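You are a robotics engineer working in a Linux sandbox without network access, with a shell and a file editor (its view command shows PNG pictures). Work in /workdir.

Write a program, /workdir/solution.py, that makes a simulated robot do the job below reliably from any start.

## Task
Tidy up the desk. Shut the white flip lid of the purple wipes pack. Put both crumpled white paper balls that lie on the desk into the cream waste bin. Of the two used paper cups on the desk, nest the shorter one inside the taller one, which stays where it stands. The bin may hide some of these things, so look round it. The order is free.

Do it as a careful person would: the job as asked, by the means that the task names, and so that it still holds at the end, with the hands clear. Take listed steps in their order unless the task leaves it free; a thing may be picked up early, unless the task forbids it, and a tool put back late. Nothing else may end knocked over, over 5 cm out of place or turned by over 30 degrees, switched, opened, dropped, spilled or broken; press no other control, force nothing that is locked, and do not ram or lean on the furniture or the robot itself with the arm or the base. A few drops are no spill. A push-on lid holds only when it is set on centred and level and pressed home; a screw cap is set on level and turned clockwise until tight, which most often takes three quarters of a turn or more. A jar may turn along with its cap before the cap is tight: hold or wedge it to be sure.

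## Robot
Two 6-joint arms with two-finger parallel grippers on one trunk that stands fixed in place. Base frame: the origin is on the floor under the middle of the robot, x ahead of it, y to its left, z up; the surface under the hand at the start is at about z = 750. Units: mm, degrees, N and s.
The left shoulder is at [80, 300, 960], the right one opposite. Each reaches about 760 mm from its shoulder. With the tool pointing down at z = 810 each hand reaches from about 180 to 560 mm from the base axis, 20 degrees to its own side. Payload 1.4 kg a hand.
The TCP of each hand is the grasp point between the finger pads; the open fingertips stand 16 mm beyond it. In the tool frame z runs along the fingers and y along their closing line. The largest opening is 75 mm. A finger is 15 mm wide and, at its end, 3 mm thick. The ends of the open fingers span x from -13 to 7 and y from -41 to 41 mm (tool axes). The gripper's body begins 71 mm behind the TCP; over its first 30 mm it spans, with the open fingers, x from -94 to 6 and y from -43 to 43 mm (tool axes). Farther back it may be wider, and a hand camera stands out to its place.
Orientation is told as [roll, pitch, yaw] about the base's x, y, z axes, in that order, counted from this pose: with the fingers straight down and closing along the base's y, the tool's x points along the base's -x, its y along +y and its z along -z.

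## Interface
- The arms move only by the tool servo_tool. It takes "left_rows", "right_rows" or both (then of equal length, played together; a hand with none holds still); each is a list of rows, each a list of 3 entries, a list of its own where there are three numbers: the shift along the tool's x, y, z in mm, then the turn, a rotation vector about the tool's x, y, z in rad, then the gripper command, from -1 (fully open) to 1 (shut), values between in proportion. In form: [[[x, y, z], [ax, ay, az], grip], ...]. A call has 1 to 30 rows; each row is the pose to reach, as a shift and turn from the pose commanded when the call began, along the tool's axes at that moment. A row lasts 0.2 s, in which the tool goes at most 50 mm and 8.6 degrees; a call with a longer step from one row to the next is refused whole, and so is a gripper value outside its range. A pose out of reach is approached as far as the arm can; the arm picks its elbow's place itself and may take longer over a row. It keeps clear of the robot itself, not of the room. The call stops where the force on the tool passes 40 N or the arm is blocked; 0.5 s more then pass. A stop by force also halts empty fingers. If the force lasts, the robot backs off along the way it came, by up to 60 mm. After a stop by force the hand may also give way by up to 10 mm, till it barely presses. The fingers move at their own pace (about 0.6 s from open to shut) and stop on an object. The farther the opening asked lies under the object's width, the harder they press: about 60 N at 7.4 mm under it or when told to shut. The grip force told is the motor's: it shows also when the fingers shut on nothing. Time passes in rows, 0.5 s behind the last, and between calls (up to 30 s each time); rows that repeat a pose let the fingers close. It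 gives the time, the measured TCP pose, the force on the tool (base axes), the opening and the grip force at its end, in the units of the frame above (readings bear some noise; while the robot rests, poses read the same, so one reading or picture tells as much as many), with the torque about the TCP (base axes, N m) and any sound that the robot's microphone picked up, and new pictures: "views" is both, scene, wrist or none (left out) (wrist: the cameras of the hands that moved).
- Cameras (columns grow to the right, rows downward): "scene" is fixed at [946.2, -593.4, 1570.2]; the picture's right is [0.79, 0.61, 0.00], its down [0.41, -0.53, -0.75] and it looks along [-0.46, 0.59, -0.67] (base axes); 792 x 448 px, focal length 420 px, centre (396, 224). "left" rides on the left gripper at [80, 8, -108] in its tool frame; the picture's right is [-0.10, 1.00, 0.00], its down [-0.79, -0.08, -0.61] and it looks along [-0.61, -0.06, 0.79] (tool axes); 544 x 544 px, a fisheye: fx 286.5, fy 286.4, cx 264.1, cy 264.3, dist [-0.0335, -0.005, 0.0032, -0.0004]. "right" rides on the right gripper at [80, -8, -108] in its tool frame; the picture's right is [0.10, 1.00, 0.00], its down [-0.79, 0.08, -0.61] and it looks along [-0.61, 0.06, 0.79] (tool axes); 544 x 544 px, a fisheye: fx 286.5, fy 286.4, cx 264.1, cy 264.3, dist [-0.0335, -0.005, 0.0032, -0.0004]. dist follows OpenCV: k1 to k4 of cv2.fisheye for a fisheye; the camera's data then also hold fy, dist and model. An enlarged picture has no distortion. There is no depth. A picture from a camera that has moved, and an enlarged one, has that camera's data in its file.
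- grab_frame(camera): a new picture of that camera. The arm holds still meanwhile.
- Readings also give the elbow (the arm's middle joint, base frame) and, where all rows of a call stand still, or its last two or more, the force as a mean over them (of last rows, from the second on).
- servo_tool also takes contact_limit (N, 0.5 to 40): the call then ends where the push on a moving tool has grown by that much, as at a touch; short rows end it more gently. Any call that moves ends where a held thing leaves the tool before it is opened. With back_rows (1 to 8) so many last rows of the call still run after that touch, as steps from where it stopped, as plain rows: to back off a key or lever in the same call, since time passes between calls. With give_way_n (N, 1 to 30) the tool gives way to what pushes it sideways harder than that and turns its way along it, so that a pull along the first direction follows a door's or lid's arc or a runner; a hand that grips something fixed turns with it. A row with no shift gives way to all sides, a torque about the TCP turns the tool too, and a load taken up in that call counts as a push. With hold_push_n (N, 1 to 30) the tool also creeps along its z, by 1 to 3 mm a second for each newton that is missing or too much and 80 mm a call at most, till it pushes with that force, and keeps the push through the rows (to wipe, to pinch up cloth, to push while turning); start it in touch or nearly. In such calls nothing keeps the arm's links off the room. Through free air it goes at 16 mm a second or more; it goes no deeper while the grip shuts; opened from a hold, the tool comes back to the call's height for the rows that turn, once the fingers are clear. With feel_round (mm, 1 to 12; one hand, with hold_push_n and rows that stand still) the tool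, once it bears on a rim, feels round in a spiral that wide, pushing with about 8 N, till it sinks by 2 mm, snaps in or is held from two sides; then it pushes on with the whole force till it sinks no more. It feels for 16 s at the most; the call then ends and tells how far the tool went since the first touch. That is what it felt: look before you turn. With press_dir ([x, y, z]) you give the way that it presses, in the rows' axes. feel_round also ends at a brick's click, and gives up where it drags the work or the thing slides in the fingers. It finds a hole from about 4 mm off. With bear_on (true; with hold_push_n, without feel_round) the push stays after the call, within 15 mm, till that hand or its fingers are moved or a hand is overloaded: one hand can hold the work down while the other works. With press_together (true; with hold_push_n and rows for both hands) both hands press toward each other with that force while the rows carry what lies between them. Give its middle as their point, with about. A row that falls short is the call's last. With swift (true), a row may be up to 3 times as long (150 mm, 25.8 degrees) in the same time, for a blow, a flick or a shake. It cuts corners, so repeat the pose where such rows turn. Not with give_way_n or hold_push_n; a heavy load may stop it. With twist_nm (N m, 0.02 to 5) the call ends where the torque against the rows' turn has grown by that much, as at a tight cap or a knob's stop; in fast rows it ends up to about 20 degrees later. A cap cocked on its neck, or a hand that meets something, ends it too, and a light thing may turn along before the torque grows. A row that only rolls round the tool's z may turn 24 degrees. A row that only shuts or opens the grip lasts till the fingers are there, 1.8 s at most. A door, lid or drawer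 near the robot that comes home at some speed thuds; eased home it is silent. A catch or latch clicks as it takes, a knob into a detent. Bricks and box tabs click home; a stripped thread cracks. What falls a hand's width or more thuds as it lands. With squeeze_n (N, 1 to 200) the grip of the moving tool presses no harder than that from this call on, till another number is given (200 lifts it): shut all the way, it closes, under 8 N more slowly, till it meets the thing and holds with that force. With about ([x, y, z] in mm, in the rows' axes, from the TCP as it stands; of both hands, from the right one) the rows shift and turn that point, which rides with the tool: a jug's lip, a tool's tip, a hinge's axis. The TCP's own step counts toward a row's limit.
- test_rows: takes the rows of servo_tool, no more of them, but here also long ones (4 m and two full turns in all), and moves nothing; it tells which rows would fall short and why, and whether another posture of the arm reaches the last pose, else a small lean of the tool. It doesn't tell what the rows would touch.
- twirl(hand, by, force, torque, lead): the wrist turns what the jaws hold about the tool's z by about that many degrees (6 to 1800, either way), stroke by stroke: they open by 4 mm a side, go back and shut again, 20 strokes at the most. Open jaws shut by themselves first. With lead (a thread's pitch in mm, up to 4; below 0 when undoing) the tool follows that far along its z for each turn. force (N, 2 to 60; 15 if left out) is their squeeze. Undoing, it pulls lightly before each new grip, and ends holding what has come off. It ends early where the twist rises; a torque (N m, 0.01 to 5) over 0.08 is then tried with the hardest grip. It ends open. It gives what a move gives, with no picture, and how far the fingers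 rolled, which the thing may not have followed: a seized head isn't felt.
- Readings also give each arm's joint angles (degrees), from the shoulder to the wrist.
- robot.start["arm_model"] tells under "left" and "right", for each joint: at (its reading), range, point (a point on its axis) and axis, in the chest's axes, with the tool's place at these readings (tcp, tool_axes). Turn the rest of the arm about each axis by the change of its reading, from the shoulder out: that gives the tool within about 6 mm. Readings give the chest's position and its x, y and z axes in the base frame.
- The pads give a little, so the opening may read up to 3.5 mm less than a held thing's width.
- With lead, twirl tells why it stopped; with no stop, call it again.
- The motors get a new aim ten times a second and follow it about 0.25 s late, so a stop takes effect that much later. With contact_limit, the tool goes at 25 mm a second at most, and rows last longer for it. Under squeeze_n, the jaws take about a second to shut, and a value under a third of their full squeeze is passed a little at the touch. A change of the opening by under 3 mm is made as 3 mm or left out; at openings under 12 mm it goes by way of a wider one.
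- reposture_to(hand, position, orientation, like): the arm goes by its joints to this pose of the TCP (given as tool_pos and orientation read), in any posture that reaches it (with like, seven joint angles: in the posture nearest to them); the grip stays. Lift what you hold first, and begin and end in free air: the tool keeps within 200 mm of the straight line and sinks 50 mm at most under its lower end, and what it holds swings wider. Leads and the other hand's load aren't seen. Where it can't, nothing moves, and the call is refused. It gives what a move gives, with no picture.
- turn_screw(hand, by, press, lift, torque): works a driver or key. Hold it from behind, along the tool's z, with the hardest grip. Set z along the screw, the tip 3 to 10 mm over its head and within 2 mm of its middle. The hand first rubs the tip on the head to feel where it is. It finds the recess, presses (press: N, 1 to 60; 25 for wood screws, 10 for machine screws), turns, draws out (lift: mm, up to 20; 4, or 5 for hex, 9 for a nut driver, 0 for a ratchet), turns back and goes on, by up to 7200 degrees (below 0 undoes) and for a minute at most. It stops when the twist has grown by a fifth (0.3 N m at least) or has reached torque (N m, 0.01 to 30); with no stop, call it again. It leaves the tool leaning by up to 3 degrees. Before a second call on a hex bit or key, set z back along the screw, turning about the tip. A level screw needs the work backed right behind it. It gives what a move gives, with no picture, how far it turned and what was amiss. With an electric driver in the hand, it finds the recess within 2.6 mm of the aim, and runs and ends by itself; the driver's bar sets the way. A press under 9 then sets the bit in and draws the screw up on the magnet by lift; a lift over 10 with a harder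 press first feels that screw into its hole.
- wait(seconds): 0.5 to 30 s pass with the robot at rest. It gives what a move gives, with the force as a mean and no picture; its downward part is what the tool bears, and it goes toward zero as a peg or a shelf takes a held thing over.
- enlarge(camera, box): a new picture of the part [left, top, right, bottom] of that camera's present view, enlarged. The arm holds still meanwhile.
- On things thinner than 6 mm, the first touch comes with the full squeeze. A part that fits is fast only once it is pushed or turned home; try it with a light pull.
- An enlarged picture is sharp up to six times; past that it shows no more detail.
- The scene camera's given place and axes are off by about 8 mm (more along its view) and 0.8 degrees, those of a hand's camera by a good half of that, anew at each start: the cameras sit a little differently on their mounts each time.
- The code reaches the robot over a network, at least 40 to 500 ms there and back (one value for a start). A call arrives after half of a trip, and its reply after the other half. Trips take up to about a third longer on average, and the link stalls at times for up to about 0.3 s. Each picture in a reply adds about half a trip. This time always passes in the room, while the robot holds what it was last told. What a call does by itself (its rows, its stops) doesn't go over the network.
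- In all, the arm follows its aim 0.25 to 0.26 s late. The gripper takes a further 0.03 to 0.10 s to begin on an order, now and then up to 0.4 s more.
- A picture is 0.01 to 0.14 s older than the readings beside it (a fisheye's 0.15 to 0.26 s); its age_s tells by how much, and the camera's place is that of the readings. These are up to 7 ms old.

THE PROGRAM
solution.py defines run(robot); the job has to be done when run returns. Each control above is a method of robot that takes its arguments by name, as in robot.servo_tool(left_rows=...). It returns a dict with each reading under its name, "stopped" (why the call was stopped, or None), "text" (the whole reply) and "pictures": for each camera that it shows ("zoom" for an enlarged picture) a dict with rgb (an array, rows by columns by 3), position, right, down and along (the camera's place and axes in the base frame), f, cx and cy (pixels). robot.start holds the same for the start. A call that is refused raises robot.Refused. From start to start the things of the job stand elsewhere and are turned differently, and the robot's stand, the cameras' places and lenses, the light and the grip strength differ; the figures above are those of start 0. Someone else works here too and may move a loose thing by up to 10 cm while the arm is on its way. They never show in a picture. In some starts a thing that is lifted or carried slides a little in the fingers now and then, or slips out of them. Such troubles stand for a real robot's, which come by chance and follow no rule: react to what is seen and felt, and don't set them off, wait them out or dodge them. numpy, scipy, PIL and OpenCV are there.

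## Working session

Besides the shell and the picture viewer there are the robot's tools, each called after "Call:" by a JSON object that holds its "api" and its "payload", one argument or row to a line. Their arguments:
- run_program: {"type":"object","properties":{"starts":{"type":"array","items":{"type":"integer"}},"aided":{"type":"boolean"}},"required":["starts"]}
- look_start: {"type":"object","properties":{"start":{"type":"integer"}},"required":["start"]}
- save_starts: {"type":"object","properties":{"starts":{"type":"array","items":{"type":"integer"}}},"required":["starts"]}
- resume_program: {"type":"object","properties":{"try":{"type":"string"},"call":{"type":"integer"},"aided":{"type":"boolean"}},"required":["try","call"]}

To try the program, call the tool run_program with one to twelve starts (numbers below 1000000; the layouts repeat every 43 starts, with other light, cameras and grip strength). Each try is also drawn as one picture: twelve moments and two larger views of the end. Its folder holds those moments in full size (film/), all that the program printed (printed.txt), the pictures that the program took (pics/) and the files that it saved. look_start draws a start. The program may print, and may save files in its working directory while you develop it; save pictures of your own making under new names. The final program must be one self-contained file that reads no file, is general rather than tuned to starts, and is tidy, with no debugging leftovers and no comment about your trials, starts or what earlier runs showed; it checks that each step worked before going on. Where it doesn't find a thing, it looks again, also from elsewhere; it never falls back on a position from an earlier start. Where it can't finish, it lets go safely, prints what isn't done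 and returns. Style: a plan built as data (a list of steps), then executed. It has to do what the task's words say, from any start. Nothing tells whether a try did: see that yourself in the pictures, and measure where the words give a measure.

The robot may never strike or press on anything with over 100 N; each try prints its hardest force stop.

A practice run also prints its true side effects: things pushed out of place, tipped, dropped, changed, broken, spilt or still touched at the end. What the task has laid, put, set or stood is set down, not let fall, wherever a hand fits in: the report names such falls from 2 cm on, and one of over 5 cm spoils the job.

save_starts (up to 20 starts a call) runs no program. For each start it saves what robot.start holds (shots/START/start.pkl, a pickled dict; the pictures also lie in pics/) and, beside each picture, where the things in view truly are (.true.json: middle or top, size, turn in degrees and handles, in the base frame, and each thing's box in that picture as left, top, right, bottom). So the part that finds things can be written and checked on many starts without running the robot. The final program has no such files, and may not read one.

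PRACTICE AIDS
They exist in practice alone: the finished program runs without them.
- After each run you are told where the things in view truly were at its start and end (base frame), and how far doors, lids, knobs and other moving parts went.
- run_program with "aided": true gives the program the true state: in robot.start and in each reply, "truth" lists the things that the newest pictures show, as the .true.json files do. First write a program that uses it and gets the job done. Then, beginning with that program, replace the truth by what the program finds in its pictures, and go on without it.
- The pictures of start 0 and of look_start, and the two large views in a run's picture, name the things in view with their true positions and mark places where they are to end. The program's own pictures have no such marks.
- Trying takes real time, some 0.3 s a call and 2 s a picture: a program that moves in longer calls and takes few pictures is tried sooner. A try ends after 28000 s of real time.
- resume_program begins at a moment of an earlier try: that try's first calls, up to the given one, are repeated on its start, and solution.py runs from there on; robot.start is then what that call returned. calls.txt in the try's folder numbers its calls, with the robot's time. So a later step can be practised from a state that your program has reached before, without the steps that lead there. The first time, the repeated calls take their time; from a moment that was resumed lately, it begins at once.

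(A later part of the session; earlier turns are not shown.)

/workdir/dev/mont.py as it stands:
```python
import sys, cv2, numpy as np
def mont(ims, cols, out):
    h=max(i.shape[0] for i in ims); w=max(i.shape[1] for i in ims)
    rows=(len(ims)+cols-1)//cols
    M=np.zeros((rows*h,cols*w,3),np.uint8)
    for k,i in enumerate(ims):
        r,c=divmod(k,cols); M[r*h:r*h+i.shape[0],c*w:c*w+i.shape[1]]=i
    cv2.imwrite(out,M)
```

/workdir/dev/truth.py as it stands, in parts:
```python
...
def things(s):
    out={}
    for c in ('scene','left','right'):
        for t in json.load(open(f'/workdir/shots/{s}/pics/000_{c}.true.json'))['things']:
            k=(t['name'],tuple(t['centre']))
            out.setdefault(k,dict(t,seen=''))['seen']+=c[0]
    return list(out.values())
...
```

View /workdir/dev/a.png

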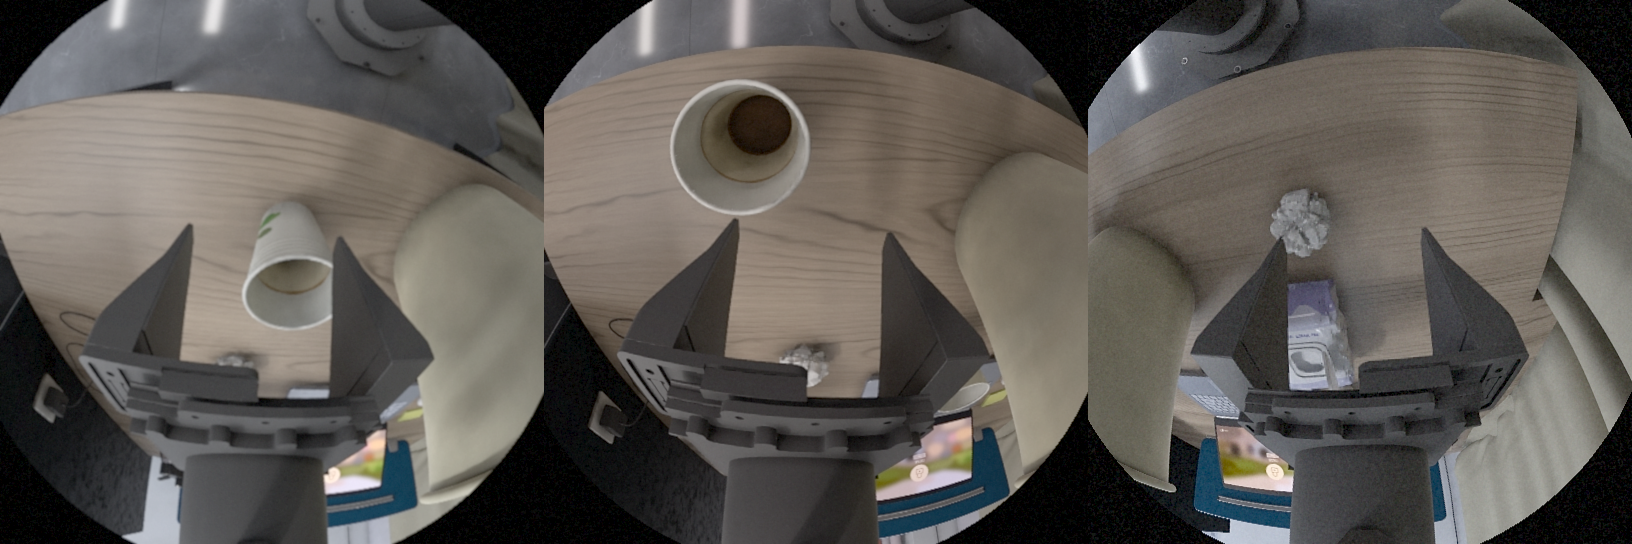

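```bash
cd /workdir; cat > dev/base.py <<'E'
import numpy as np, cv2, pickle
from scipy.spatial.transform import Rotation as Rot
D=np.diag([-1.,1,-1])
def rz(a): return Rot.from_euler('z',a,degrees=True).as_matrix()
def ori(yaw,tilt,roll=0):
    return rz(yaw)@Rot.from_euler('y',-tilt,degrees=True).as_matrix()@D@rz(roll)
def pose(r,h):
    return np.array(r[h+'_tool_pos']),Rot.from_euler('xyz',r[h+'_orientation'],degrees=True).as_matrix()@D
class B:
    def __init__(s,robot):
        s.robot=robot; s.r=robot.start; s.g={'left':-1,'right':-1}; s.log=[]
    def rec(s,tag,r):
        s.log.append((tag,r))
    def dump(s): pickle.dump(s.log,open('log.pkl','wb'))
    def show(s,h,tag=''):
        r=s.r
        print(tag,'t',r['time'],r[h+'_tool_pos'],r[h+'_orientation'],'F',r[h+'_force'],'w',r[h+'_gripper_width'],r[h+'_gripper_force'],'q',r[h+'_joint angles'],r['stopped'], r.get('sound',''))
    def move(s,h,p,R=None,grip=None,step=30,astep=7,hold=1,**kw):
        p0,R0=pose(s.r,h)
        if R is None: R=R0
        if grip is not None: s.g[h]=grip
        d=R0.T@(np.array(p)-p0); w=Rot.from_matrix(R0.T@R).as_rotvec()
        n=int(max(1,np.ceil(np.linalg.norm(d)/step),np.ceil(np.degrees(np.linalg.norm(w))/astep)))
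        n=min(n,30-hold)
        rows=[[(d*k/n).tolist(),(w*k/n).tolist(),s.g[h]] for k in list(range(1,n+1))+[n]*hold]
        s.r=s.robot.servo_tool(**{h+'_rows':rows},**kw)
        s.show(h,'move %s'%np.round(p))
        return s.r
    def grip(s,h,g,n=4,**kw):
        s.g[h]=g
        s.r=s.robot.servo_tool(**{h+'_rows':[[[0,0,0],[0,0,0],g]]*n},**kw); s.show(h,'grip'); return s.r
    def zoom(s,p,half=80,tag='zoom'):
        c=s.robot.start['pictures']['scene']; v=np.array(p)-c['position']; z=v@c['along']
        u=c['cx']+c['f']*(v@c['right'])/z; w=c['cy']+c['f']*(v@c['down'])/z; a=half*c['f']/z
        box=[int(max(0,u-a)),int(max(0,w-a)),int(min(792,u+a)),int(min(448,w+a))]
        r=s.robot.enlarge(camera='scene',box=box); s.rec(tag,r); return r
    def grab(s,cam,tag='grab'):
        r=s.robot.grab_frame(camera=cam); s.rec(tag,r); return r
E
cat dev/base.py > solution.py; cat >> solution.py <<'E'
def run(robot):
    b=B(robot)
    r=b.zoom([660,170,800],130); print(r.keys(), r['text'], {k:(v if k!='rgb' else v.shape) for k,v in r['pictures']['zoom'].items()})
    b.zoom([674,-156,810],90)
    b.zoom([722,-298,773],70)
    b.move('right',[400,-330,1000],ori(0,20))
    b.move('right',[560,-400,1050],ori(-10,50))
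    print(b.r['text'])
    b.zoom([470,-390,1120],200)
    b.move('right',[560,-400,1050],ori(-10,50,-90))
    b.zoom([470,-390,1120],200)
    b.move('right',[560,-400,1050],ori(-10,50,0))
    b.move('right',[560,-400,1050],ori(-10,50,90))
    b.zoom([470,-390,1120],200)
    b.move('right',[560,-400,1050],ori(-10,50,0))
    b.move('right',[600,-380,1100],ori(-10,90,0))
    b.zoom([500,-370,1120],200)
    r=b.grab('right'); print(r.keys(),r['text'])
    b.grip('right',1)
    b.zoom([560,-370,1110],110)
    b.grab('right')
    b.dump()
E
```

```text
(no output)
```

Call:
{"api": "run_program", "payload": {
  "starts": [0],
  "aided": true
}}

```text
start 0: the program ran to its end; ended at 27 s after 18 calls; force stops 0; side effects: none; picture: runs/003_start0/film.png
truly, at the start (base frame, mm): wipes lid middle [660.0, 204.0, 845.0], turned to 100.0 degrees (shut 0.0, open 150.0); paper ball middle [722.0, -298.0, 773.0]; waste bin middle [477.0, -80.0, 878.0], turned 95.0 degrees; paper ball middle [487.0, 205.0, 768.0]; used paper cup middle [481.0, -304.0, 799.0], turned 2.0 degrees; tall used paper cup middle [674.0, -156.0, 808.0], turned 152.0 degrees; wet wipe middle [660.0, 170.0, 799.0], its own corners [[592.0, 132.0, 798.0], [593.0, 203.0, 802.0], [728.0, 203.0, 802.0], [727.0, 132.0, 798.0]], 36% lying open; wet wipes pack middle [660.0, 170.0, 781.0], turned -90.0 degrees
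truly, at the end (base frame, mm): wipes lid middle [660.0, 204.0, 845.0], turned to 100.0 degrees (shut 0.0, open 150.0); paper ball middle [722.0, -298.0, 773.0]; waste bin middle [477.0, -80.0, 878.0], turned 95.0 degrees; paper ball middle [487.0, 205.0, 768.0]; used paper cup middle [481.0, -304.0, 799.0], turned 2.0 degrees; tall used paper cup middle [674.0, -156.0, 808.0], turned 152.0 degrees; bottle cap middle [855.0, -387.0, 940.0], turned -90.0 degrees; wet wipe middle [660.0, 170.0, 799.0], its own corners [[592.0, 132.0, 798.0], [593.0, 203.0, 802.0], [728.0, 203.0, 802.0], [727.0, 132.0, 798.0]], 36% lying open; wet wipes pack middle [660.0, 170.0, 781.0], turned -90.0 degrees; sticky note middle [750.0, -689.0, 1060.0], turned -180.0 degrees; drinking bottle middle [855.0, -385.0, 845.0], turned -90.0 degrees; sticky note middle [870.0, -689.0, 1080.0], turned 180.0 degrees; laptop charger middle [850.0, -668.0, 860.0], turned -180.0 degrees; charging cable middle [827.0, -578.0, 759.0]
truly, parts that move: wipes lid turns from 0 (shut) to 150 (open) degrees: 100 at the start, 100 to 100 on the way, 100 at the end
dict_keys(['stopped', 'text', '4.48 times; it has an f, cx and cy of its own', 'truth', 'pictures']) 4.48 times; it has an f, cx and cy of its own {'position': array([ 946.2, -593.4, 1570.2]), 'right': array([0.7927, 0.6097, 0.    ]), 'down': array([ 0.4055, -0.5272, -0.7468]), 'along': array([-0.4553,  0.592 , -0.665 ]), 'f': 1880.8, 'cx': -11.7, 'cy': 129.9, 'age_s': 0.025, 'rgb': (448, 792, 3)}
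move [ 400 -330 1000] t 2.9 [399.5, -328.7, 993.7] [0.0, -19.1, 0.0] F [1.9, -0.3, 1.3] w 74.9 0.1 q [-5.0, 6.9, 0.0, 93.8, 60.2, 88.4, -4.8] None 
move [ 560 -400 1050] t 5.3 [556.8, -398.9, 1057.1] [0.2, -50.5, -9.8] F [-5.4, 1.1, -2.4] w 74.9 0.0 q [-11.7, 17.3, 0.0, 79.2, 33.0, 88.4, -1.2] None 
time: 5.3
left_tool_pos: [396.4, 300.8, 885.8]
left_orientation: [-0.4, 0.1, 0.1]
left_force: [0.1, 0.3, 0.0]
left_wrist_torque: [-0.01, -0.04, 0.01]
left_gripper_width: 74.9
left_gripper_force: 0.1
left_joint angles: [-0.3, 26.6, 0.0, 93.2, 60.2, 89.6, -0.3]
left_elbow: [198.0, 300.9, 1196.0]
right_tool_pos: [556.8, -398.9, 1057.1]
right_orientation: [0.2, -50.5, -9.8]
right_force: [-5.4, 1.1, -2.4]
right_wrist_torque: [0.01, 0.06, 0.03]
right_gripper_width: 74.9
right_gripper_force: 0.0
right_joint angles: [-11.7, 17.3, 0.0, 79.2, 33.0, 88.4, -1.2]
right_elbow: [157.1, -320.1, 1212.2]
right joints allow a turn about the tool's z of: [120.0, -120.0]
chest position: [-0.1, 0.1, 960.0]
chest axes: [[1.0, 0.0, 0.0], [0.0, 1.0, 0.0], [0.0, 0.0, 1.0]]
move [ 560 -400 1050] t 9.3 [563.5, -402.7, 1046.4] [-49.5, -0.1, 79.5] F [4.1, -1.2, 1.0] w 74.9 0.0 q [-5.4, 13.3, 0.0, 93.7, 23.6, 93.8, -86.5] None 
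move [ 560 -400 1050] t 13.2 [558.5, -399.1, 1056.7] [-0.5, -51.0, -9.1] F [-5.0, 0.8, -2.8] w 74.9 0.0 q [-11.6, 17.4, 0.0, 79.5, 32.1, 88.6, -1.5] None 
move [ 560 -400 1050] t 16.8 [562.3, -400.5, 1043.3] [49.2, 0.0, -100.1] F [2.8, -1.0, -0.2] w 74.9 0.2 q [-18.2, 13.7, 0.0, 93.7, 23.7, 83.8, 84.7] None 
move [ 560 -400 1050] t 20.8 [557.1, -400.6, 1057.8] [0.9, -51.1, -11.2] F [0.6, -0.1, -0.2] w 74.9 0.1 q [-11.9, 17.1, 0.0, 79.7, 32.1, 88.5, -0.4] None 
move [ 600 -380 1100] t 23.0 [601.1, -379.8, 1106.4] [-170.6, -89.7, 161.2] F [0.3, 0.0, 2.1] w 74.9 0.1 q [-8.0, 9.7, 0.0, 110.5, -30.5, 91.4, -0.1] None 
dict_keys(['stopped', 'text', 'taken', 'truth', 'pictures']) taken
grip t 25.9 [601.1, -380.2, 1104.5] [-171.2, -89.8, 161.5] F [-0.2, 0.2, 2.2] w 0.0 46.2 q [-7.9, 9.8, 0.0, 110.6, -30.6, 91.8, 0.0] None
```

```bash
cd /workdir; ls -R runs/003_start0 | head -70; cat runs/003_start0/calls.txt | cut -c1-200 | head; python3 -c "
import cv2,sys,glob
sys.path.insert(0,'dev')
from mont import *
fs=sorted(glob.glob('runs/003_start0/pics/*zoom*.png'))
ims=[(np.clip(cv2.imread(f)*1.0/255,0,1)**0.6*255).astype(np.uint8)[:,120:672] for f in fs]
mont(ims,3,'dev/a.png')"
```

```text
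runs/003_start0:
calls.txt
film
film.png
log.pkl
pics
printed.txt
solution.py

runs/003_start0/film:
00_0s.png
01_0s.png
02_5s.png
03_5s.png
04_13s.png
05_13s.png
06_21s.png
07_21s.png
08_26s.png
09_26s.png
10_27s.png
11_27s.png

runs/003_start0/pics:
000_left.json
000_left.png
000_right.json
000_right.png
000_scene.json
000_scene.png
001_zoom.json
001_zoom.png
002_zoom.json
002_zoom.png
003_zoom.json
003_zoom.png
007_zoom.json
007_zoom.png
009_zoom.json
009_zoom.png
013_zoom.json
013_zoom.png
017_zoom.json
017_zoom.png
018_right.json
018_right.png
021_zoom.json
021_zoom.png
022_right.json
022_right.png
1 0.2 s enlarge
2 0.6 s enlarge
3 1.0 s enlarge
4 2.9 s servo_tool
5 5.3 s servo_tool
6 5.6 s enlarge
7 9.3 s servo_tool
8 9.5 s enlarge
9 13.2 s servo_tool
10 16.8 s servo_tool
```

View /workdir/dev/a.png

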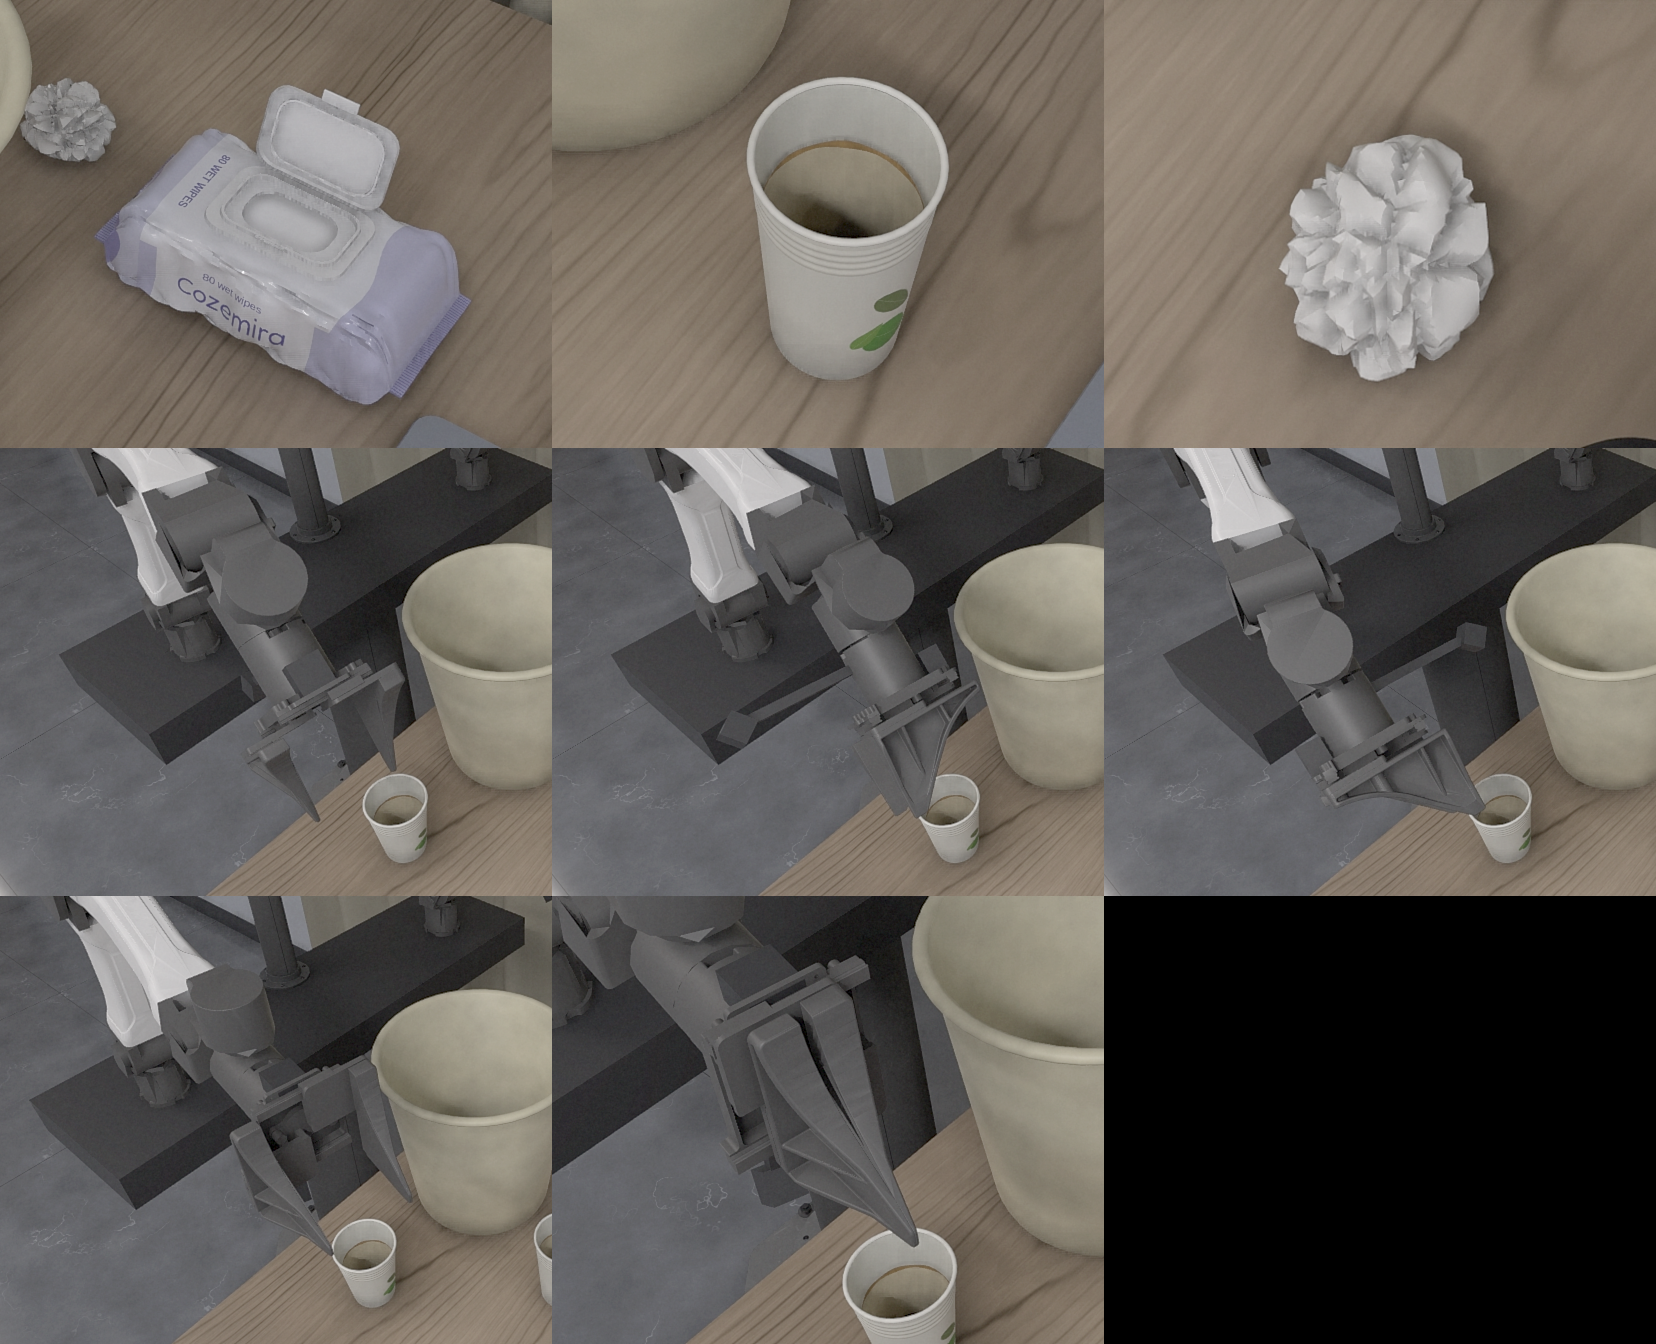

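```bash
cd /workdir; cat > dev/cam.py <<'E'
import numpy as np
from scipy.spatial.transform import Rotation as Rot
from scipy.optimize import least_squares
def camR(c): 
    return Rot.from_matrix(np.array([c['right'],c['down'],c['along']]).T).as_matrix()
def proj(c,P,p=None,R=None):
    if R is None: R=camR(c); p=np.array(c['position'])
    v=(np.atleast_2d(P)-p)@R
    if c.get('model')=='fisheye':
        r=np.hypot(v[:,0],v[:,1]); t=np.arctan2(r,v[:,2]); k=c['dist']
        td=t*(1+k[0]*t**2+k[1]*t**4+k[2]*t**6+k[3]*t**8)
        return np.c_[c['cx']+c['f']*td*v[:,0]/r,c['cy']+c['fy']*td*v[:,1]/r]
    return np.c_[c['cx']+c['f']*v[:,0]/v[:,2],c['cy']+c['f']*v[:,1]/v[:,2]]
A=np.linspace(0,2*np.pi,90,endpoint=False); CIRC=np.c_[np.cos(A),np.sin(A),0*A]
def model(t,rb=25.5,rbin=88):
    n=t['name']; c=np.array(t['centre'])
    if 'cup' in n and t.get('tilt',0)<2:
        z0,z1=t['foot_top_z']; return np.r_[CIRC*37+[c[0],c[1],z1-1],CIRC*rb+[c[0],c[1],z0]]
    if n=='waste bin':
        z0,z1=t['foot_top_z']; return np.r_[CIRC*121+[c[0],c[1],z1-4],CIRC*rbin+[c[0],c[1],z0+2]]
def fitcam(c,T,W=544,H=544,prior=1.0,**kw):
    R0=camR(c);p0=np.array(c['position'])
    def f(x):
        R=Rot.from_rotvec(x[3:]).as_matrix()@R0;p=p0+x[:3];res=[]
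        for t in T:
            b=np.array(t['box'],float); ok=np.array([b[0]>1,b[1]>1,b[2]<W-2,b[3]<H-2])
            M=model(t,**kw)
            if M is not None:
                u=proj(c,M,p,R); w=0.3 if t['name']=='waste bin' else 1
                if not ok.all() and t['name']=='waste bin': continue
                res+=list(w*(np.r_[u.min(0),u.max(0)]-b)[ok])
            elif t['name'] in('paper ball','charging plug','bottle cap','wipes lid','sticky note','earbud case') and ok.all():
                u=proj(c,t['centre'],p,R)[0]; res+=list(0.5*(u-(b[:2]+b[2:])/2))
        return np.r_[res,x[:3]/30*prior,x[3:]/0.2*prior]
    r=least_squares(f,np.zeros(6),loss='soft_l1',x_scale=[1,1,1,.01,.01,.01])
    return r.x[:3],r.x[3:],np.sqrt(np.mean(r.fun[:-6]**2)),len(r.fun)-6
if __name__=='__main__':
    import pickle,json,os
    np.set_printoptions(precision=1,suppress=True)
    for s in list(range(14))+[43,44]:
        d=pickle.load(open(f'/workdir/shots/{s}/start.pkl','rb'))
        o=[]
        for k in('scene','right','left'):
            c=d['pictures'][k];T=json.load(open(f'/workdir/shots/{s}/pics/000_{k}.true.json'))['things']
            H,W=c['rgb'].shape[:2]
            t,w,e,n=fitcam(c,T,W,H)
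            if k!='scene':
                tcp=np.array(d[k+'_tool_pos']); dt=t+np.cross(w,tcp-c['position'])
                o.append(f'{k} dcam{t} rot{np.degrees(w)} dtcp{dt} e{e:.1f}/{n}')
            else: o.append(f'{k} {t} {np.degrees(w)} e{e:.1f}')
        print(s,' | '.join(o))
E
python3 dev/cam.py
```

```text
Traceback (most recent call last):
  File "/workdir/dev/cam.py", line 46, in <module>
    t,w,e,n=fitcam(c,T,W,H)
            ~~~~~~^^^^^^^^^
  File "/workdir/dev/cam.py", line 35, in fitcam
    r=least_squares(f,np.zeros(6),loss='soft_l1',x_scale=[1,1,1,.01,.01,.01])
  File "/workdir/dev/cam.py", line 26, in f
    b=np.array(t['box'],float); ok=np.array([b[0]>1,b[1]>1,b[2]<W-2,b[3]<H-2])
               ~^^^^^^^
KeyError: 'box'
```

```bash
cd /workdir; sed -i "s/        for t in T:/        for t in T:\n            if 'box' not in t: continue/" dev/cam.py; python3 dev/cam.py; python3 -c "
import json
for t in json.load(open('shots/7/pics/000_right.true.json'))['things']: print(t['name'],t.get('box'),t['centre'])
import pickle
L=pickle.load(open('runs/003_start0/log.pkl','rb'))
for t in L[-1][1]['truth'] if isinstance(L[-1][1]['truth'],list) else L[-1][1]['truth'].items(): print(str(t)[:300])
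"
```

```text
0 scene [-10.    4.9 -10.3] [ 0.3 -0.1  0.2] e0.8 | right dcam[ 21.8 -13.2   1.1] rot[ 9.4  6.6 -2. ] dtcp[ 9.6  1.8 -6.8] e3.2/10 | left dcam[-13.5  11.7  12.3] rot[-0.8 -2.4 -1.6] dtcp[-9.3  7.9 15.8] e6.1/8
1 scene [ 15.3 -11.   -6.5] [0.7 0.4 0.3] e0.7 | right dcam[ -7.8 -16.3 -15.3] rot[ 2.1 -4.   8. ] dtcp[-1.1 -1.1 -9.4] e8.7/14 | left dcam[116.8 -11.9  24.9] rot[-1.5 22.2 -0.7] dtcp[ 74.8 -15.7  -5.2] e0.3/5
2 scene [17.9 -1.   6.5] [ 0.1  0.6 -0.1] e0.7 | right dcam[-56.6 -12.7  10.6] rot[ 5.1 -3.3 -2.1] dtcp[-50.   -6.   15.8] e6.8/10 | left dcam[-13.   22.2  73.4] rot[ 3.9  4.5 -2.2] dtcp[-21.8  26.3  66.5] e6.1/8
3 scene [21.  15.5  2.1] [0.5 0.4 0.1] e0.6 | right dcam[-64.3  36.6  22.7] rot[-6.  -5.2 -1.2] dtcp[-54.2  23.6  29.1] e15.3/10 | left dcam[ 169.6 -102.6 -224.7] rot[-24.1   2.5  -5.4] dtcp[ 164.2 -155.  -224.8] e1.6/6
4 scene [ 9.7  8.5 -3.5] [0.  0.4 0.7] e0.6 | right dcam[-8.6 40.8 39.8] rot[-3.9  0.9 -1.8] dtcp[-10.1  31.   38.1] e15.0/10 | left dcam[ 135.1 -116.2 -193. ] rot[-10.9  -6.2  -1.5] dtcp[ 146.3 -138.4 -182.5] e0.5/6
5 scene [ 17.8 -10.4  -4.9] [0.3 0.4 0.2] e0.7 | right dcam[ -4.5  19.4 -15.4] rot[-2.8 -3.8 -5.4] dtcp[  3.5   6.5 -10.4] e12.6/12 | left dcam[-51.8   1.6  -0.2] rot[-1.5 -8.1  0.6] dtcp[-36.5  -0.3  11.1] e2.3/7
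6 scene [11.4  1.9 -9.2] [-0.7  0.4  0.8] e0.6 | right dcam[-42.8   8.5  51.9] rot[-1.6 -0.2 -0.5] dtcp[-42.3   4.8  52. ] e4.9/6 | left dcam[-5.7 25.9 85.2] rot[ 1.6  6.4 -3.6] dtcp[-18.1  23.9  76. ] e2.6/8
7 scene [11.3 -2.7  1.7] [1.  0.4 0.7] e0.6 | right dcam[-34.8 -17.  -25.9] rot[10.5 -8.5 -1.4] dtcp[-18.4   0.9 -12.3] e1.5/6 | left dcam[ 169.5 -102.9 -224.6] rot[-24.2   2.8  -5.3] dtcp[ 163.5 -155.6 -225. ] e1.5/6
8 scene [ 3.4  2.6 -9.8] [0.3 0.4 0.1] e0.7 | right dcam[ -0.3   7.8 -21.5] rot[-3.6 -4.  -0.5] dtcp[  7.3   0.1 -16.7] e15.8/12 | left dcam[ 108.9  -82.3 -168.5] rot[-15.7  -3.8  -1.8] dtcp[ 115.7 -114.  -161. ] e4.4/8
9 scene [  0.5   4.5 -17.1] [0.4 0.3 0.5] e0.7 | right dcam[-26.3 -16.2  -6.6] rot[ 8.3 -6.7 -3.1] dtcp[-13.3  -4.6   3.7] e3.2/10 | left dcam[-56.3   0.6   2.5] rot[-7.3 -3.8  7.6] dtcp[-48.   -2.4   8.9] e0.2/4
10 scene [ -6.    3.6 -25.5] [0.1 0.6 0.5] e0.8 | right dcam[ 21.6 -25.1 -26.1] rot[ 0.1 -2.3  3.5] dtcp[ 25.5 -19.9 -22.8] e13.4/10 | left dcam[-41.1  -7.9  67. ] rot[4.3 2.  1.9] dtcp[-44.6   2.8  63.6] e0.8/8
11 scene [ 13.1  -7.1 -10.8] [-1.   0.4 -0.5] e0.7 | right dcam[-32.9   1.5   0.5] rot[ 1.4 -3.1 -1.3] dtcp[-26.9   2.4   5. ] e13.4/10 | left dcam[-17.9   8.7  58.1] rot[ 2.4  2.3 -0.8] dtcp[-22.4  12.1  54.5] e7.4/8
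12 scene [10.3  7.7 -6. ] [-0.3  0.6  0.9] e0.7 | right dcam[31.7 83.  75.6] rot[-9.7  8.7 -8.4] dtcp[16.5 52.8 61.9] e17.5/10 | left dcam[-3.8  4.2 10.4] rot[-0.8 -2.2  1.2] dtcp[ 0.5  4.2 13.5] e6.8/8
13 scene [  4.1   8.4 -12.7] [0.3 0.8 0.3] e0.7 | right dcam[-5.3 -2.2 -7.1] rot[-1.4 -1.2  3.3] dtcp[-3.5 -0.2 -5.7] e2.1/14 | left dcam[  72.8  -88.8 -176.4] rot[-12.  -13.9  -2. ] dtcp[  98.9 -114.4 -155.9] e0.4/5
43 scene [  7.6   4.5 -10.6] [ 0.5  0.7 -0.3] e0.7 | right dcam[ -2.5 -21.1  -9.7] rot[ 0.7 -0.3  4. ] dtcp[ -2.3 -14.2  -9.1] e13.7/8 | left dcam[-15.   17.6  16.6] rot[-1.9 -1.2 -2.5] dtcp[-13.2  10.8  18.5] e5.8/8
44 scene [  5.1   6.6 -20.1] [0.6 0.2 0.5] e0.7 | right dcam[-17.2 -14.1 -14.1] rot[ 2.  -5.   7.8] dtcp[-8.6  0.7 -6.9] e10.4/14 | left dcam[14.5  2.6 35. ] rot[0.8 3.9 0.2] dtcp[ 7.2  4.4 29.4] e0.4/5
wipes lid None [660.0, 204.0, 845.0]
paper ball [213, 354, 255, 368] [722.0, -298.0, 773.0]
waste bin [345, 169, 571, 543] [453.0, -44.0, 878.0]
paper ball None [487.0, 205.0, 768.0]
used paper cup [243, 202, 332, 330] [458.0, -267.0, 799.0]
tall used paper cup None [825.0, -281.0, 808.0]
wet wipe None [660.0, 170.0, 799.0]
wet wipes pack None [660.0, 170.0, 781.0]
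charging plug None [665.0, -469.0, 754.0]
{'name': 'wipes lid', 'centre': [660.0, 204.0, 845.0], 'handles': [[660.0, 210.0, 877.0]], 'moves': 'turns', 'axis': [-1.0, 0.0, 0.0], 'pivot': [660.0, 199.0, 815.0], 'now': 100.0, 'shut_open': [0.0, 150.0]}
{'name': 'paper ball', 'centre': [722.0, -298.0, 773.0], 'corners': [[753.0, -303.0, 775.0], [717.0, -265.0, 768.0], [693.0, -291.0, 775.0], [709.0, -332.0, 768.0]], 'top_z': 798.0}
{'name': 'waste bin', 'centre': [477.0, -80.0, 878.0], 'size': [244.0, 240.0, 255.0], 'yaw': 95.0, 'tilt': 0, 'foot_top_z': [750.0, 1005.0]}
{'name': 'paper ball', 'centre': [487.0, 205.0, 768.0], 'corners': [[511.0, 189.0, 773.0], [508.0, 224.0, 767.0], [457.0, 217.0, 765.0], [475.0, 186.0, 769.0]], 'top_z': 791.0}
{'name': 'used paper cup', 'centre': [481.0, -304.0, 799.0], 'size': [74.0, 74.0, 98.0], 'yaw': 2.0, 'tilt': 0, 'foot_top_z': [750.0, 848.0]}
{'name': 'tall used paper cup', 'centre': [674.0, -156.0, 808.0], 'size': [74.0, 74.0, 115.0], 'yaw': 152.0, 'tilt': 0, 'foot_top_z': [750.0, 865.0]}
{'name': 'bottle cap', 'centre': [855.0, -387.0, 940.0], 'size': [64.0, 60.0, 42.0], 'yaw': -90.0, 'tilt': 0, 'foot_top_z': [919.0, 961.0]}
{'name': 'wet wipe', 'centre': [660.0, 170.0, 799.0], 'corners': [[728.0, 131.0, 800.0], [728.0, 210.0, 801.0], [593.0, 210.0, 801.0], [593.0, 131.0, 800.0]], 'top_z': 802.0, 'own_corners': [[592.0, 132.0, 798.0], [593.0, 203.0, 802.0], [728.0, 203.0, 802.0], [727.0, 132.0, 798.0]], 'lies_open': 0.3
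{'name': 'wet wipes pack', 'centre': [660.0, 170.0, 781.0], 'size': [98.0, 198.0, 62.0], 'yaw': -90.0, 'tilt': 0, 'foot_top_z': [750.0, 811.0]}
{'name': 'sticky note', 'centre': [750.0, -689.0, 1060.0], 'size': [76.0, 76.0, 1.0], 'yaw': -180.0, 'tilt': 90, 'foot_top_z': [1021.0, 1099.0]}
{'name': 'drinking bottle', 'centre': [855.0, -385.0, 845.0], 'size': [70.0, 69.0, 190.0], 'yaw': -90.0, 'tilt': 0, 'foot_top_z': [750.0, 940.0]}
{'name': 'sticky note', 'centre': [870.0, -689.0, 1080.0], 'size': [76.0, 76.0, 1.0], 'yaw': 180.0, 'tilt': 90, 'foot_top_z': [1041.0, 1119.0]}
{'name': 'laptop charger', 'centre': [850.0, -668.0, 860.0], 'size': [50.0, 50.0, 63.0], 'yaw': -180.0, 'tilt': 90, 'foot_top_z': [835.0, 885.0]}
{'name': 'charging cable', 'centre': [827.0, -578.0, 759.0], 'corners': [[1001.0, -608.0, 752.0], [665.0, -489.0, 754.0], [672.0, -607.0, 752.0], [989.0, -650.0, 752.0]], 'top_z': 860.0}
```

```bash
cd /workdir; cat dev/base.py > solution.py; cat >> solution.py <<'E'
def run(robot):
    b=B(robot); b.rec('start',robot.start)
    def shot(h,p,R):
        b.move(h,p,R,hold=3); 
        r=dict(b.r); r.update(b.robot.grab_frame(camera=h)); b.rec(h,r)
    b.move('right',[400,-330,1000],ori(0,0))
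    for p,yaw,tilt,roll in [([450,-330,980],0,0,0),([530,-330,930],0,5,0),([450,-330,980],0,0,0),([450,-330,980],0,20,0),([450,-330,980],0,40,0),
         ([560,-330,980],0,40,0),([660,-330,980],0,45,0),([560,-330,980],0,40,0),([560,-330,980],0,40,45),([560,-330,980],0,40,-45),([560,-330,980],30,40,0),
         ([700,-300,980],0,60,0),([780,-280,980],0,78,0),([740,-300,900],0,60,0),([700,-320,860],0,50,0),([640,-330,980],0,45,0)]:
        shot('right',p,ori(yaw,tilt,roll))
    b.move('left',[400,300,1000],ori(0,0))
    for p,yaw,tilt,roll in [([480,230,930],-10,0,0),([500,210,850],-10,0,0),([560,200,950],-10,20,0),([640,200,950],-10,40,0),([560,200,1100],-10,45,0),([480,-30,1100],-40,45,0)]:
        shot('left',p,ori(yaw,tilt,roll))
    b.dump()
E
```

```text
(no output)
```

Call:
{"api": "run_program", "payload": {
  "starts": [0,43]
}}

```text
start 0: the program ran to its end; ended at 62 s after 46 calls; force stops 0; side effects: none; picture: runs/004_start0/film.png
truly, at the start (base frame, mm): wipes lid middle [660.0, 204.0, 845.0], turned to 100.0 degrees (shut 0.0, open 150.0); paper ball middle [722.0, -298.0, 773.0]; waste bin middle [477.0, -80.0, 878.0], turned 95.0 degrees; paper ball middle [487.0, 205.0, 768.0]; used paper cup middle [481.0, -304.0, 799.0], turned 2.0 degrees; tall used paper cup middle [674.0, -156.0, 808.0], turned 152.0 degrees; wet wipe middle [660.0, 170.0, 799.0], its own corners [[592.0, 132.0, 798.0], [593.0, 203.0, 802.0], [728.0, 203.0, 802.0], [727.0, 132.0, 798.0]], 36% lying open; wet wipes pack middle [660.0, 170.0, 781.0], turned -90.0 degrees
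truly, at the end (base frame, mm): wipes lid middle [660.0, 204.0, 845.0], turned to 100.0 degrees (shut 0.0, open 150.0); paper ball middle [722.0, -298.0, 773.0]; waste bin middle [477.0, -80.0, 878.0], turned 95.0 degrees; paper ball middle [487.0, 205.0, 768.0]; used paper cup middle [481.0, -304.0, 799.0], turned 2.0 degrees; tall used paper cup middle [674.0, -156.0, 808.0], turned 152.0 degrees; bottle cap middle [855.0, -387.0, 940.0], turned -90.0 degrees; charging plug middle [665.0, -469.0, 754.0], turned 90.0 degrees; drinking bottle middle [855.0, -385.0, 845.0], turned -90.0 degrees; forward arrow key middle [871.0, -170.0, 766.0], slid to -0.0 (shut 0.0, open 1.0); binned tissue middle [483.0, -95.0, 765.0], its own corners [[528.0, -126.0, 795.0], [558.0, -35.0, 760.0], [439.0, -78.0, 787.0], [421.0, -154.0, 754.0]], 72% lying open; down arrow key middle [871.0, -151.0, 766.0], slid to -0.0 (shut 0.0, open 1.0); end key middle [889.0, -171.0, 766.0], slid to -0.0 (shut 0.0, open 1.0); up arrow key middle [871.0, -132.0, 766.0], slid to -0.0 (shut 0.0, open 1.0); page down key middle [907.0, -171.0, 766.0], slid to -0.0 (shut 0.0, open 1.0); second shift key middle [889.0, -140.0, 766.0], slid to -0.0 (shut 0.0, open 1.0)
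truly, parts that move: wipes lid turns from 0 (shut) to 150 (open) degrees: 100 at the start, 100 to 100 on the way, 100 at the end; forward arrow key slides from 0 (shut) to 1 (open) mm: -0 at the start, -0 to -0 on the way, -0 at the end; down arrow key slides from 0 (shut) to 1 (open) mm: -0 at the start, -0 to -0 on the way, -0 at the end; end key slides from 0 (shut) to 1 (open) mm: -0 at the start, -0 to -0 on the way, -0 at the end; up arrow key slides from 0 (shut) to 1 (open) mm: -0 at the start, -0 to -0 on the way, -0 at the end; page down key slides from 0 (shut) to 1 (open) mm: -0 at the start, -0 to -0 on the way, -0 at the end; second shift key slides from 0 (shut) to 1 (open) mm: -0 at the start, -0 to -0 on the way, -0 at the end; page up key slides from 0 (shut) to 1 (open) mm: -0 at the start, -0 to -0 on the way, -0 at the end
, -45.0, 0.5] F [-8.5, 0.4, -3.5] w 74.9 0.1 q [-3.5, 47.9, 0.0, 45.9, 41.2, 87.1, -2.8] None 
move [ 560 -330  980] t 19.1 [559.6, -327.3, 971.9] [0.5, -38.6, -0.6] F [5.1, -0.5, 1.2] w 74.9 0.0 q [-3.7, 25.3, 0.0, 81.0, 35.1, 87.5, -2.5] None 
move [ 560 -330  980] t 22.3 [560.5, -330.4, 979.6] [29.9, -27.5, -52.2] F [4.0, -1.1, 1.1] w 74.9 0.1 q [-8.1, 23.1, 0.0, 84.8, 32.6, 85.4, 38.3] None 
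move [ 560 -330  980] t 26.7 [560.0, -330.7, 980.3] [-30.3, -27.9, 52.2] F [5.5, -0.3, 1.5] w 74.9 0.1 q [-0.2, 21.5, 0.0, 87.1, 31.1, 89.3, -44.4] None 
move [ 560 -330  980] t 29.4 [559.0, -329.0, 988.0] [-2.1, -40.7, 31.5] F [-6.1, 2.6, -2.0] w 74.9 0.1 q [-8.3, 27.6, 0.0, 73.9, 43.8, 67.2, -31.8] None 
move [ 700 -300  980] t 32.4 [698.4, -300.1, 978.7] [0.9, -59.3, -0.4] F [-11.4, 0.7, -1.9] w 74.9 0.0 q [-0.2, 43.7, 0.0, 62.8, 14.2, 89.3, 0.1] None 
move [ 780 -280  980] t 34.8 [778.3, -280.9, 981.0] [0.6, -77.9, -0.9] F [-8.7, 0.1, 0.3] w 74.9 0.2 q [2.0, 57.3, 0.0, 53.0, -8.2, 92.2, 0.6] None 
move [ 740 -300  900] t 37.3 [745.5, -298.8, 903.8] [0.2, -60.8, -0.5] F [-1.8, 0.0, 1.0] w 74.9 0.0 q [0.2, 59.5, 0.0, 52.2, 7.5, 90.4, 0.3] None 
move [ 700 -320  860] t 39.7 [699.1, -320.6, 845.4] [-0.4, -48.9, 0.5] F [7.7, -0.1, -0.5] w 74.9 0.1 q [-2.1, 57.8, 0.0, 60.7, 12.6, 88.5, -1.7] None 
move [ 640 -330  980] t 42.5 [638.9, -330.4, 977.4] [0.4, -44.7, -0.4] F [2.1, -0.6, -1.3] w 74.9 0.0 q [-3.6, 40.3, 0.0, 59.4, 35.7, 87.4, -2.3] None 
move [ 400  300 1000] t 44.8 [399.3, 300.6, 999.0] [-0.4, 0.1, 0.0] F [-2.1, 1.0, -2.5] w 74.9 0.0 q [-0.2, 25.8, 0.0, 68.4, 85.9, 89.6, -0.3] None 
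move [480 230 930] t 47.1 [481.7, 230.3, 933.5] [0.2, -0.5, -9.8] F [0.2, 0.1, 1.2] w 74.9 0.0 q [9.5, 49.6, 0.0, 44.2, 85.6, 90.2, -0.3] None 
move [500 210 850] t 49.5 [499.1, 211.8, 852.2] [0.1, 0.0, -10.1] F [-2.0, -0.7, 0.5] w 74.9 0.1 q [11.3, 56.5, 0.0, 50.3, 73.2, 90.1, 1.2] None 
move [560 200 950] t 52.1 [559.8, 198.7, 937.9] [-0.1, -18.8, -10.1] F [-0.2, 1.4, 0.6] w 74.9 0.0 q [11.4, 52.2, 0.0, 38.4, 70.6, 90.3, 1.3] None 
move [640 200 950] t 54.6 [638.4, 196.6, 950.2] [0.4, -39.7, -10.3] F [4.6, -1.1, -0.3] w 74.9 0.1 q [10.2, 48.3, 0.0, 49.2, 42.8, 90.4, 0.0] None 
move [ 560  200 1100] t 57.6 [562.1, 205.6, 1098.6] [-0.2, -45.4, -10.0] F [1.4, 0.6, -1.4] w 74.9 0.0 q [10.7, 27.2, 0.0, 52.3, 55.1, 90.3, 0.5] None 
move [ 480  -30 1100] t 61.2 [477.1, -31.2, 1110.2] [0.7, -46.0, -39.9] F [-4.0, 4.1, -3.5] w 74.9 0.0 q [38.4, 37.2, 0.0, 33.3, 63.6, 89.7, -1.0] None

start 43: the program ran to its end; ended at 66 s after 46 calls; force stops 0; side effects: none; picture: runs/004_start43/film.png
truly, at the start (base frame, mm): wipes lid middle [660.0, 204.0, 845.0], turned to 100.0 degrees (shut 0.0, open 150.0); paper ball middle [722.0, -298.0, 773.0]; waste bin middle [477.0, -80.0, 878.0], turned 95.0 degrees; paper ball middle [487.0, 205.0, 768.0]; used paper cup middle [481.0, -304.0, 799.0], turned 2.0 degrees; tall used paper cup middle [674.0, -156.0, 808.0], turned 152.0 degrees; wet wipe middle [660.0, 170.0, 799.0], its own corners [[592.0, 132.0, 798.0], [593.0, 203.0, 802.0], [728.0, 203.0, 802.0], [727.0, 132.0, 798.0]], 36% lying open; wet wipes pack middle [660.0, 170.0, 781.0], turned -90.0 degrees
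truly, at the end (base frame, mm): wipes lid middle [660.0, 204.0, 845.0], turned to 100.0 degrees (shut 0.0, open 150.0); paper ball middle [722.0, -298.0, 773.0]; waste bin middle [477.0, -80.0, 878.0], turned 95.0 degrees; paper ball middle [487.0, 205.0, 768.0]; used paper cup middle [481.0, -304.0, 799.0], turned 2.0 degrees; tall used paper cup middle [674.0, -156.0, 808.0], turned 152.0 degrees; bottle cap middle [855.0, -387.0, 940.0], turned -90.0 degrees; drinking bottle middle [855.0, -385.0, 845.0], turned -90.0 degrees; charging plug middle [665.0, -469.0, 754.0], turned 90.0 degrees; forward arrow key middle [871.0, -170.0, 766.0], slid to -0.0 (shut 0.0, open 1.0); binned tissue middle [483.0, -95.0, 765.0], its own corners [[528.0, -126.0, 795.0], [558.0, -35.0, 760.0], [439.0, -78.0, 787.0], [421.0, -154.0, 754.0]], 72% lying open; down arrow key middle [871.0, -151.0, 766.0], slid to -0.0 (shut 0.0, open 1.0); end key middle [889.0, -171.0, 766.0], slid to -0.0 (shut 0.0, open 1.0); up arrow key middle [871.0, -132.0, 766.0], slid to -0.0 (shut 0.0, open 1.0); page down key middle [907.0, -171.0, 766.0], slid to -0.0 (shut 0.0, open 1.0); second shift key middle [889.0, -140.0, 766.0], slid to -0.0 (shut 0.0, open 1.0)
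truly, parts that move: wipes lid turns from 0 (shut) to 150 (open) degrees: 100 at the start, 100 to 100 on the way, 100 at the end; forward arrow key slides from 0 (shut) to 1 (open) mm: -0 at the start, -0 to -0 on the way, -0 at the end; down arrow key slides from 0 (shut) to 1 (open) mm: -0 at the start, -0 to -0 on the way, -0 at the end; end key slides from 0 (shut) to 1 (open) mm: -0 at the start, -0 to -0 on the way, -0 at the end; up arrow key slides from 0 (shut) to 1 (open) mm: -0 at the start, -0 to -0 on the way, -0 at the end; back arrow key slides from 0 (shut) to 1 (open) mm: -0 at the start, -0 to -0 on the way, -0 at the end; page down key slides from 0 (shut) to 1 (open) mm: -0 at the start, -0 to -0 on the way, -0 at the end; second shift key slides from 0 (shut) to 1 (open) mm: -0 at the start, -0 to -0 on the way, -0 at the end
 -44.7, 0.0] F [-9.2, -0.9, -2.9] w 74.9 0.0 q [-3.3, 47.9, 0.0, 45.9, 41.5, 87.5, -2.4] None 
move [ 560 -330  980] t 20.4 [561.3, -328.7, 967.6] [0.3, -38.6, -0.4] F [6.0, -0.5, 1.3] w 74.9 0.0 q [-3.8, 25.8, 0.0, 81.3, 34.3, 87.6, -2.7] None 
move [ 560 -330  980] t 23.8 [557.9, -331.7, 982.1] [30.1, -27.6, -52.3] F [4.4, -0.2, 1.5] w 74.9 0.1 q [-8.3, 22.4, 0.0, 85.2, 32.6, 85.2, 38.1] None 
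move [ 560 -330  980] t 28.4 [560.4, -332.2, 979.4] [-30.3, -27.7, 52.1] F [5.2, -1.4, 1.7] w 74.9 0.1 q [-0.4, 21.8, 0.0, 86.8, 31.2, 89.3, -44.6] None 
move [ 560 -330  980] t 31.3 [559.2, -328.6, 988.7] [-1.7, -40.8, 31.2] F [-6.2, 1.5, -2.4] w 74.9 0.1 q [-8.3, 27.8, 0.0, 73.5, 44.1, 66.8, -31.7] None 
move [ 700 -300  980] t 34.5 [696.0, -301.7, 979.4] [0.7, -59.3, -0.2] F [-7.8, -1.2, -1.8] w 74.9 0.0 q [-0.4, 43.0, 0.0, 63.8, 14.0, 89.2, -0.1] None 
move [ 780 -280  980] t 37.0 [783.1, -279.1, 985.1] [0.1, -78.3, -0.2] F [-9.0, -1.7, 0.2] w 74.9 0.0 q [2.1, 58.7, 0.0, 49.5, -6.5, 92.1, 0.5] None 
move [ 740 -300  900] t 39.9 [740.6, -296.8, 891.3] [-0.2, -59.9, -0.3] F [0.2, 0.3, -1.0] w 74.9 0.1 q [0.4, 59.1, 0.0, 55.1, 5.8, 90.8, 0.4] None 
move [ 700 -320  860] t 42.2 [698.1, -321.0, 850.2] [0.3, -49.2, -0.1] F [2.6, -0.1, -1.7] w 74.9 0.0 q [-2.3, 56.9, 0.0, 61.4, 12.4, 88.1, -1.4] None 
move [ 640 -330  980] t 45.2 [640.3, -329.5, 978.7] [0.0, -45.1, 0.1] F [-2.0, 1.1, -1.9] w 74.9 0.1 q [-3.4, 40.2, 0.0, 59.6, 35.2, 87.6, -2.5] None 
move [ 400  300 1000] t 47.5 [397.6, 299.9, 995.7] [0.2, 0.7, -0.2] F [-1.0, -1.2, -2.9] w 74.9 0.1 q [0.1, 25.9, 0.0, 69.2, 85.7, 90.2, -0.1] None 
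move [480 230 930] t 49.9 [481.3, 231.8, 937.1] [0.0, -1.0, -9.2] F [-7.3, 1.1, -1.8] w 74.9 0.0 q [9.2, 48.8, 0.0, 44.9, 85.3, 90.0, 0.0] None 
move [500 210 850] t 52.6 [503.0, 208.4, 855.2] [0.0, -0.8, -10.4] F [0.5, 0.8, 1.0] w 74.9 0.1 q [11.6, 56.8, 0.0, 48.8, 73.6, 90.0, 1.1] None 
move [560 200 950] t 55.5 [557.2, 198.8, 935.0] [-0.1, -17.6, -10.3] F [-0.3, 0.2, -1.1] w 74.9 0.1 q [11.5, 53.2, 0.0, 37.0, 72.2, 90.3, 1.2] None 
move [640 200 950] t 58.2 [641.6, 200.4, 952.5] [-0.1, -40.3, -9.5] F [0.1, -0.9, -1.0] w 74.9 0.1 q [9.7, 48.5, 0.0, 48.7, 42.6, 90.0, 0.2] None 
move [ 560  200 1100] t 61.3 [562.4, 202.3, 1098.7] [0.0, -45.6, -10.1] F [2.7, 1.1, 1.2] w 74.9 0.0 q [11.2, 27.3, 0.0, 52.2, 54.9, 90.7, 0.7] None 
move [ 480  -30 1100] t 65.0 [476.1, -30.2, 1109.4] [0.7, -45.8, -40.1] F [-3.8, 3.9, -3.8] w 74.9 0.0 q [38.4, 36.7, 0.0, 34.3, 63.3, 89.5, -1.2] None
```

```bash
cd /workdir; cat > dev/ov.py <<'E'
import sys,pickle,cv2,numpy as np
sys.path.insert(0,'/workdir/dev')
from cam import *; from mont import mont; from truth import things
def bright(rgb): return (np.clip(rgb[:,:,::-1]/255.,0,1)**0.65*255).astype(np.uint8).copy()
def draw(im,c,P,col=(0,0,255),p=None,R=None):
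    for u in proj(c,P,p,R):
        if np.all(np.abs(u)<3000): cv2.circle(im,(int(u[0]*8),int(u[1]*8)),6,col,-1,cv2.LINE_AA,3)
if __name__=='__main__':
    L=pickle.load(open(sys.argv[1]+'/log.pkl','rb')); T=things(0); ims=[]
    for k,(h,r) in enumerate(L):
        if h=='start' or k not in(1,2,4,5,7,9,12,13,15,18,20,22): continue
        c=r['pictures'][h]; im=bright(c['rgb'])
        for t in T:
            M=model(t)
            if M is not None: draw(im,c,M)
        cv2.putText(im,str(k),(5,25),0,0.9,(0,255,255),2); ims.append(cv2.resize(im,(450,450),interpolation=cv2.INTER_AREA))
    mont(ims,4,'dev/a.png')
E
python3 dev/ov.py runs/004_start0
```

```text
(no output)
```

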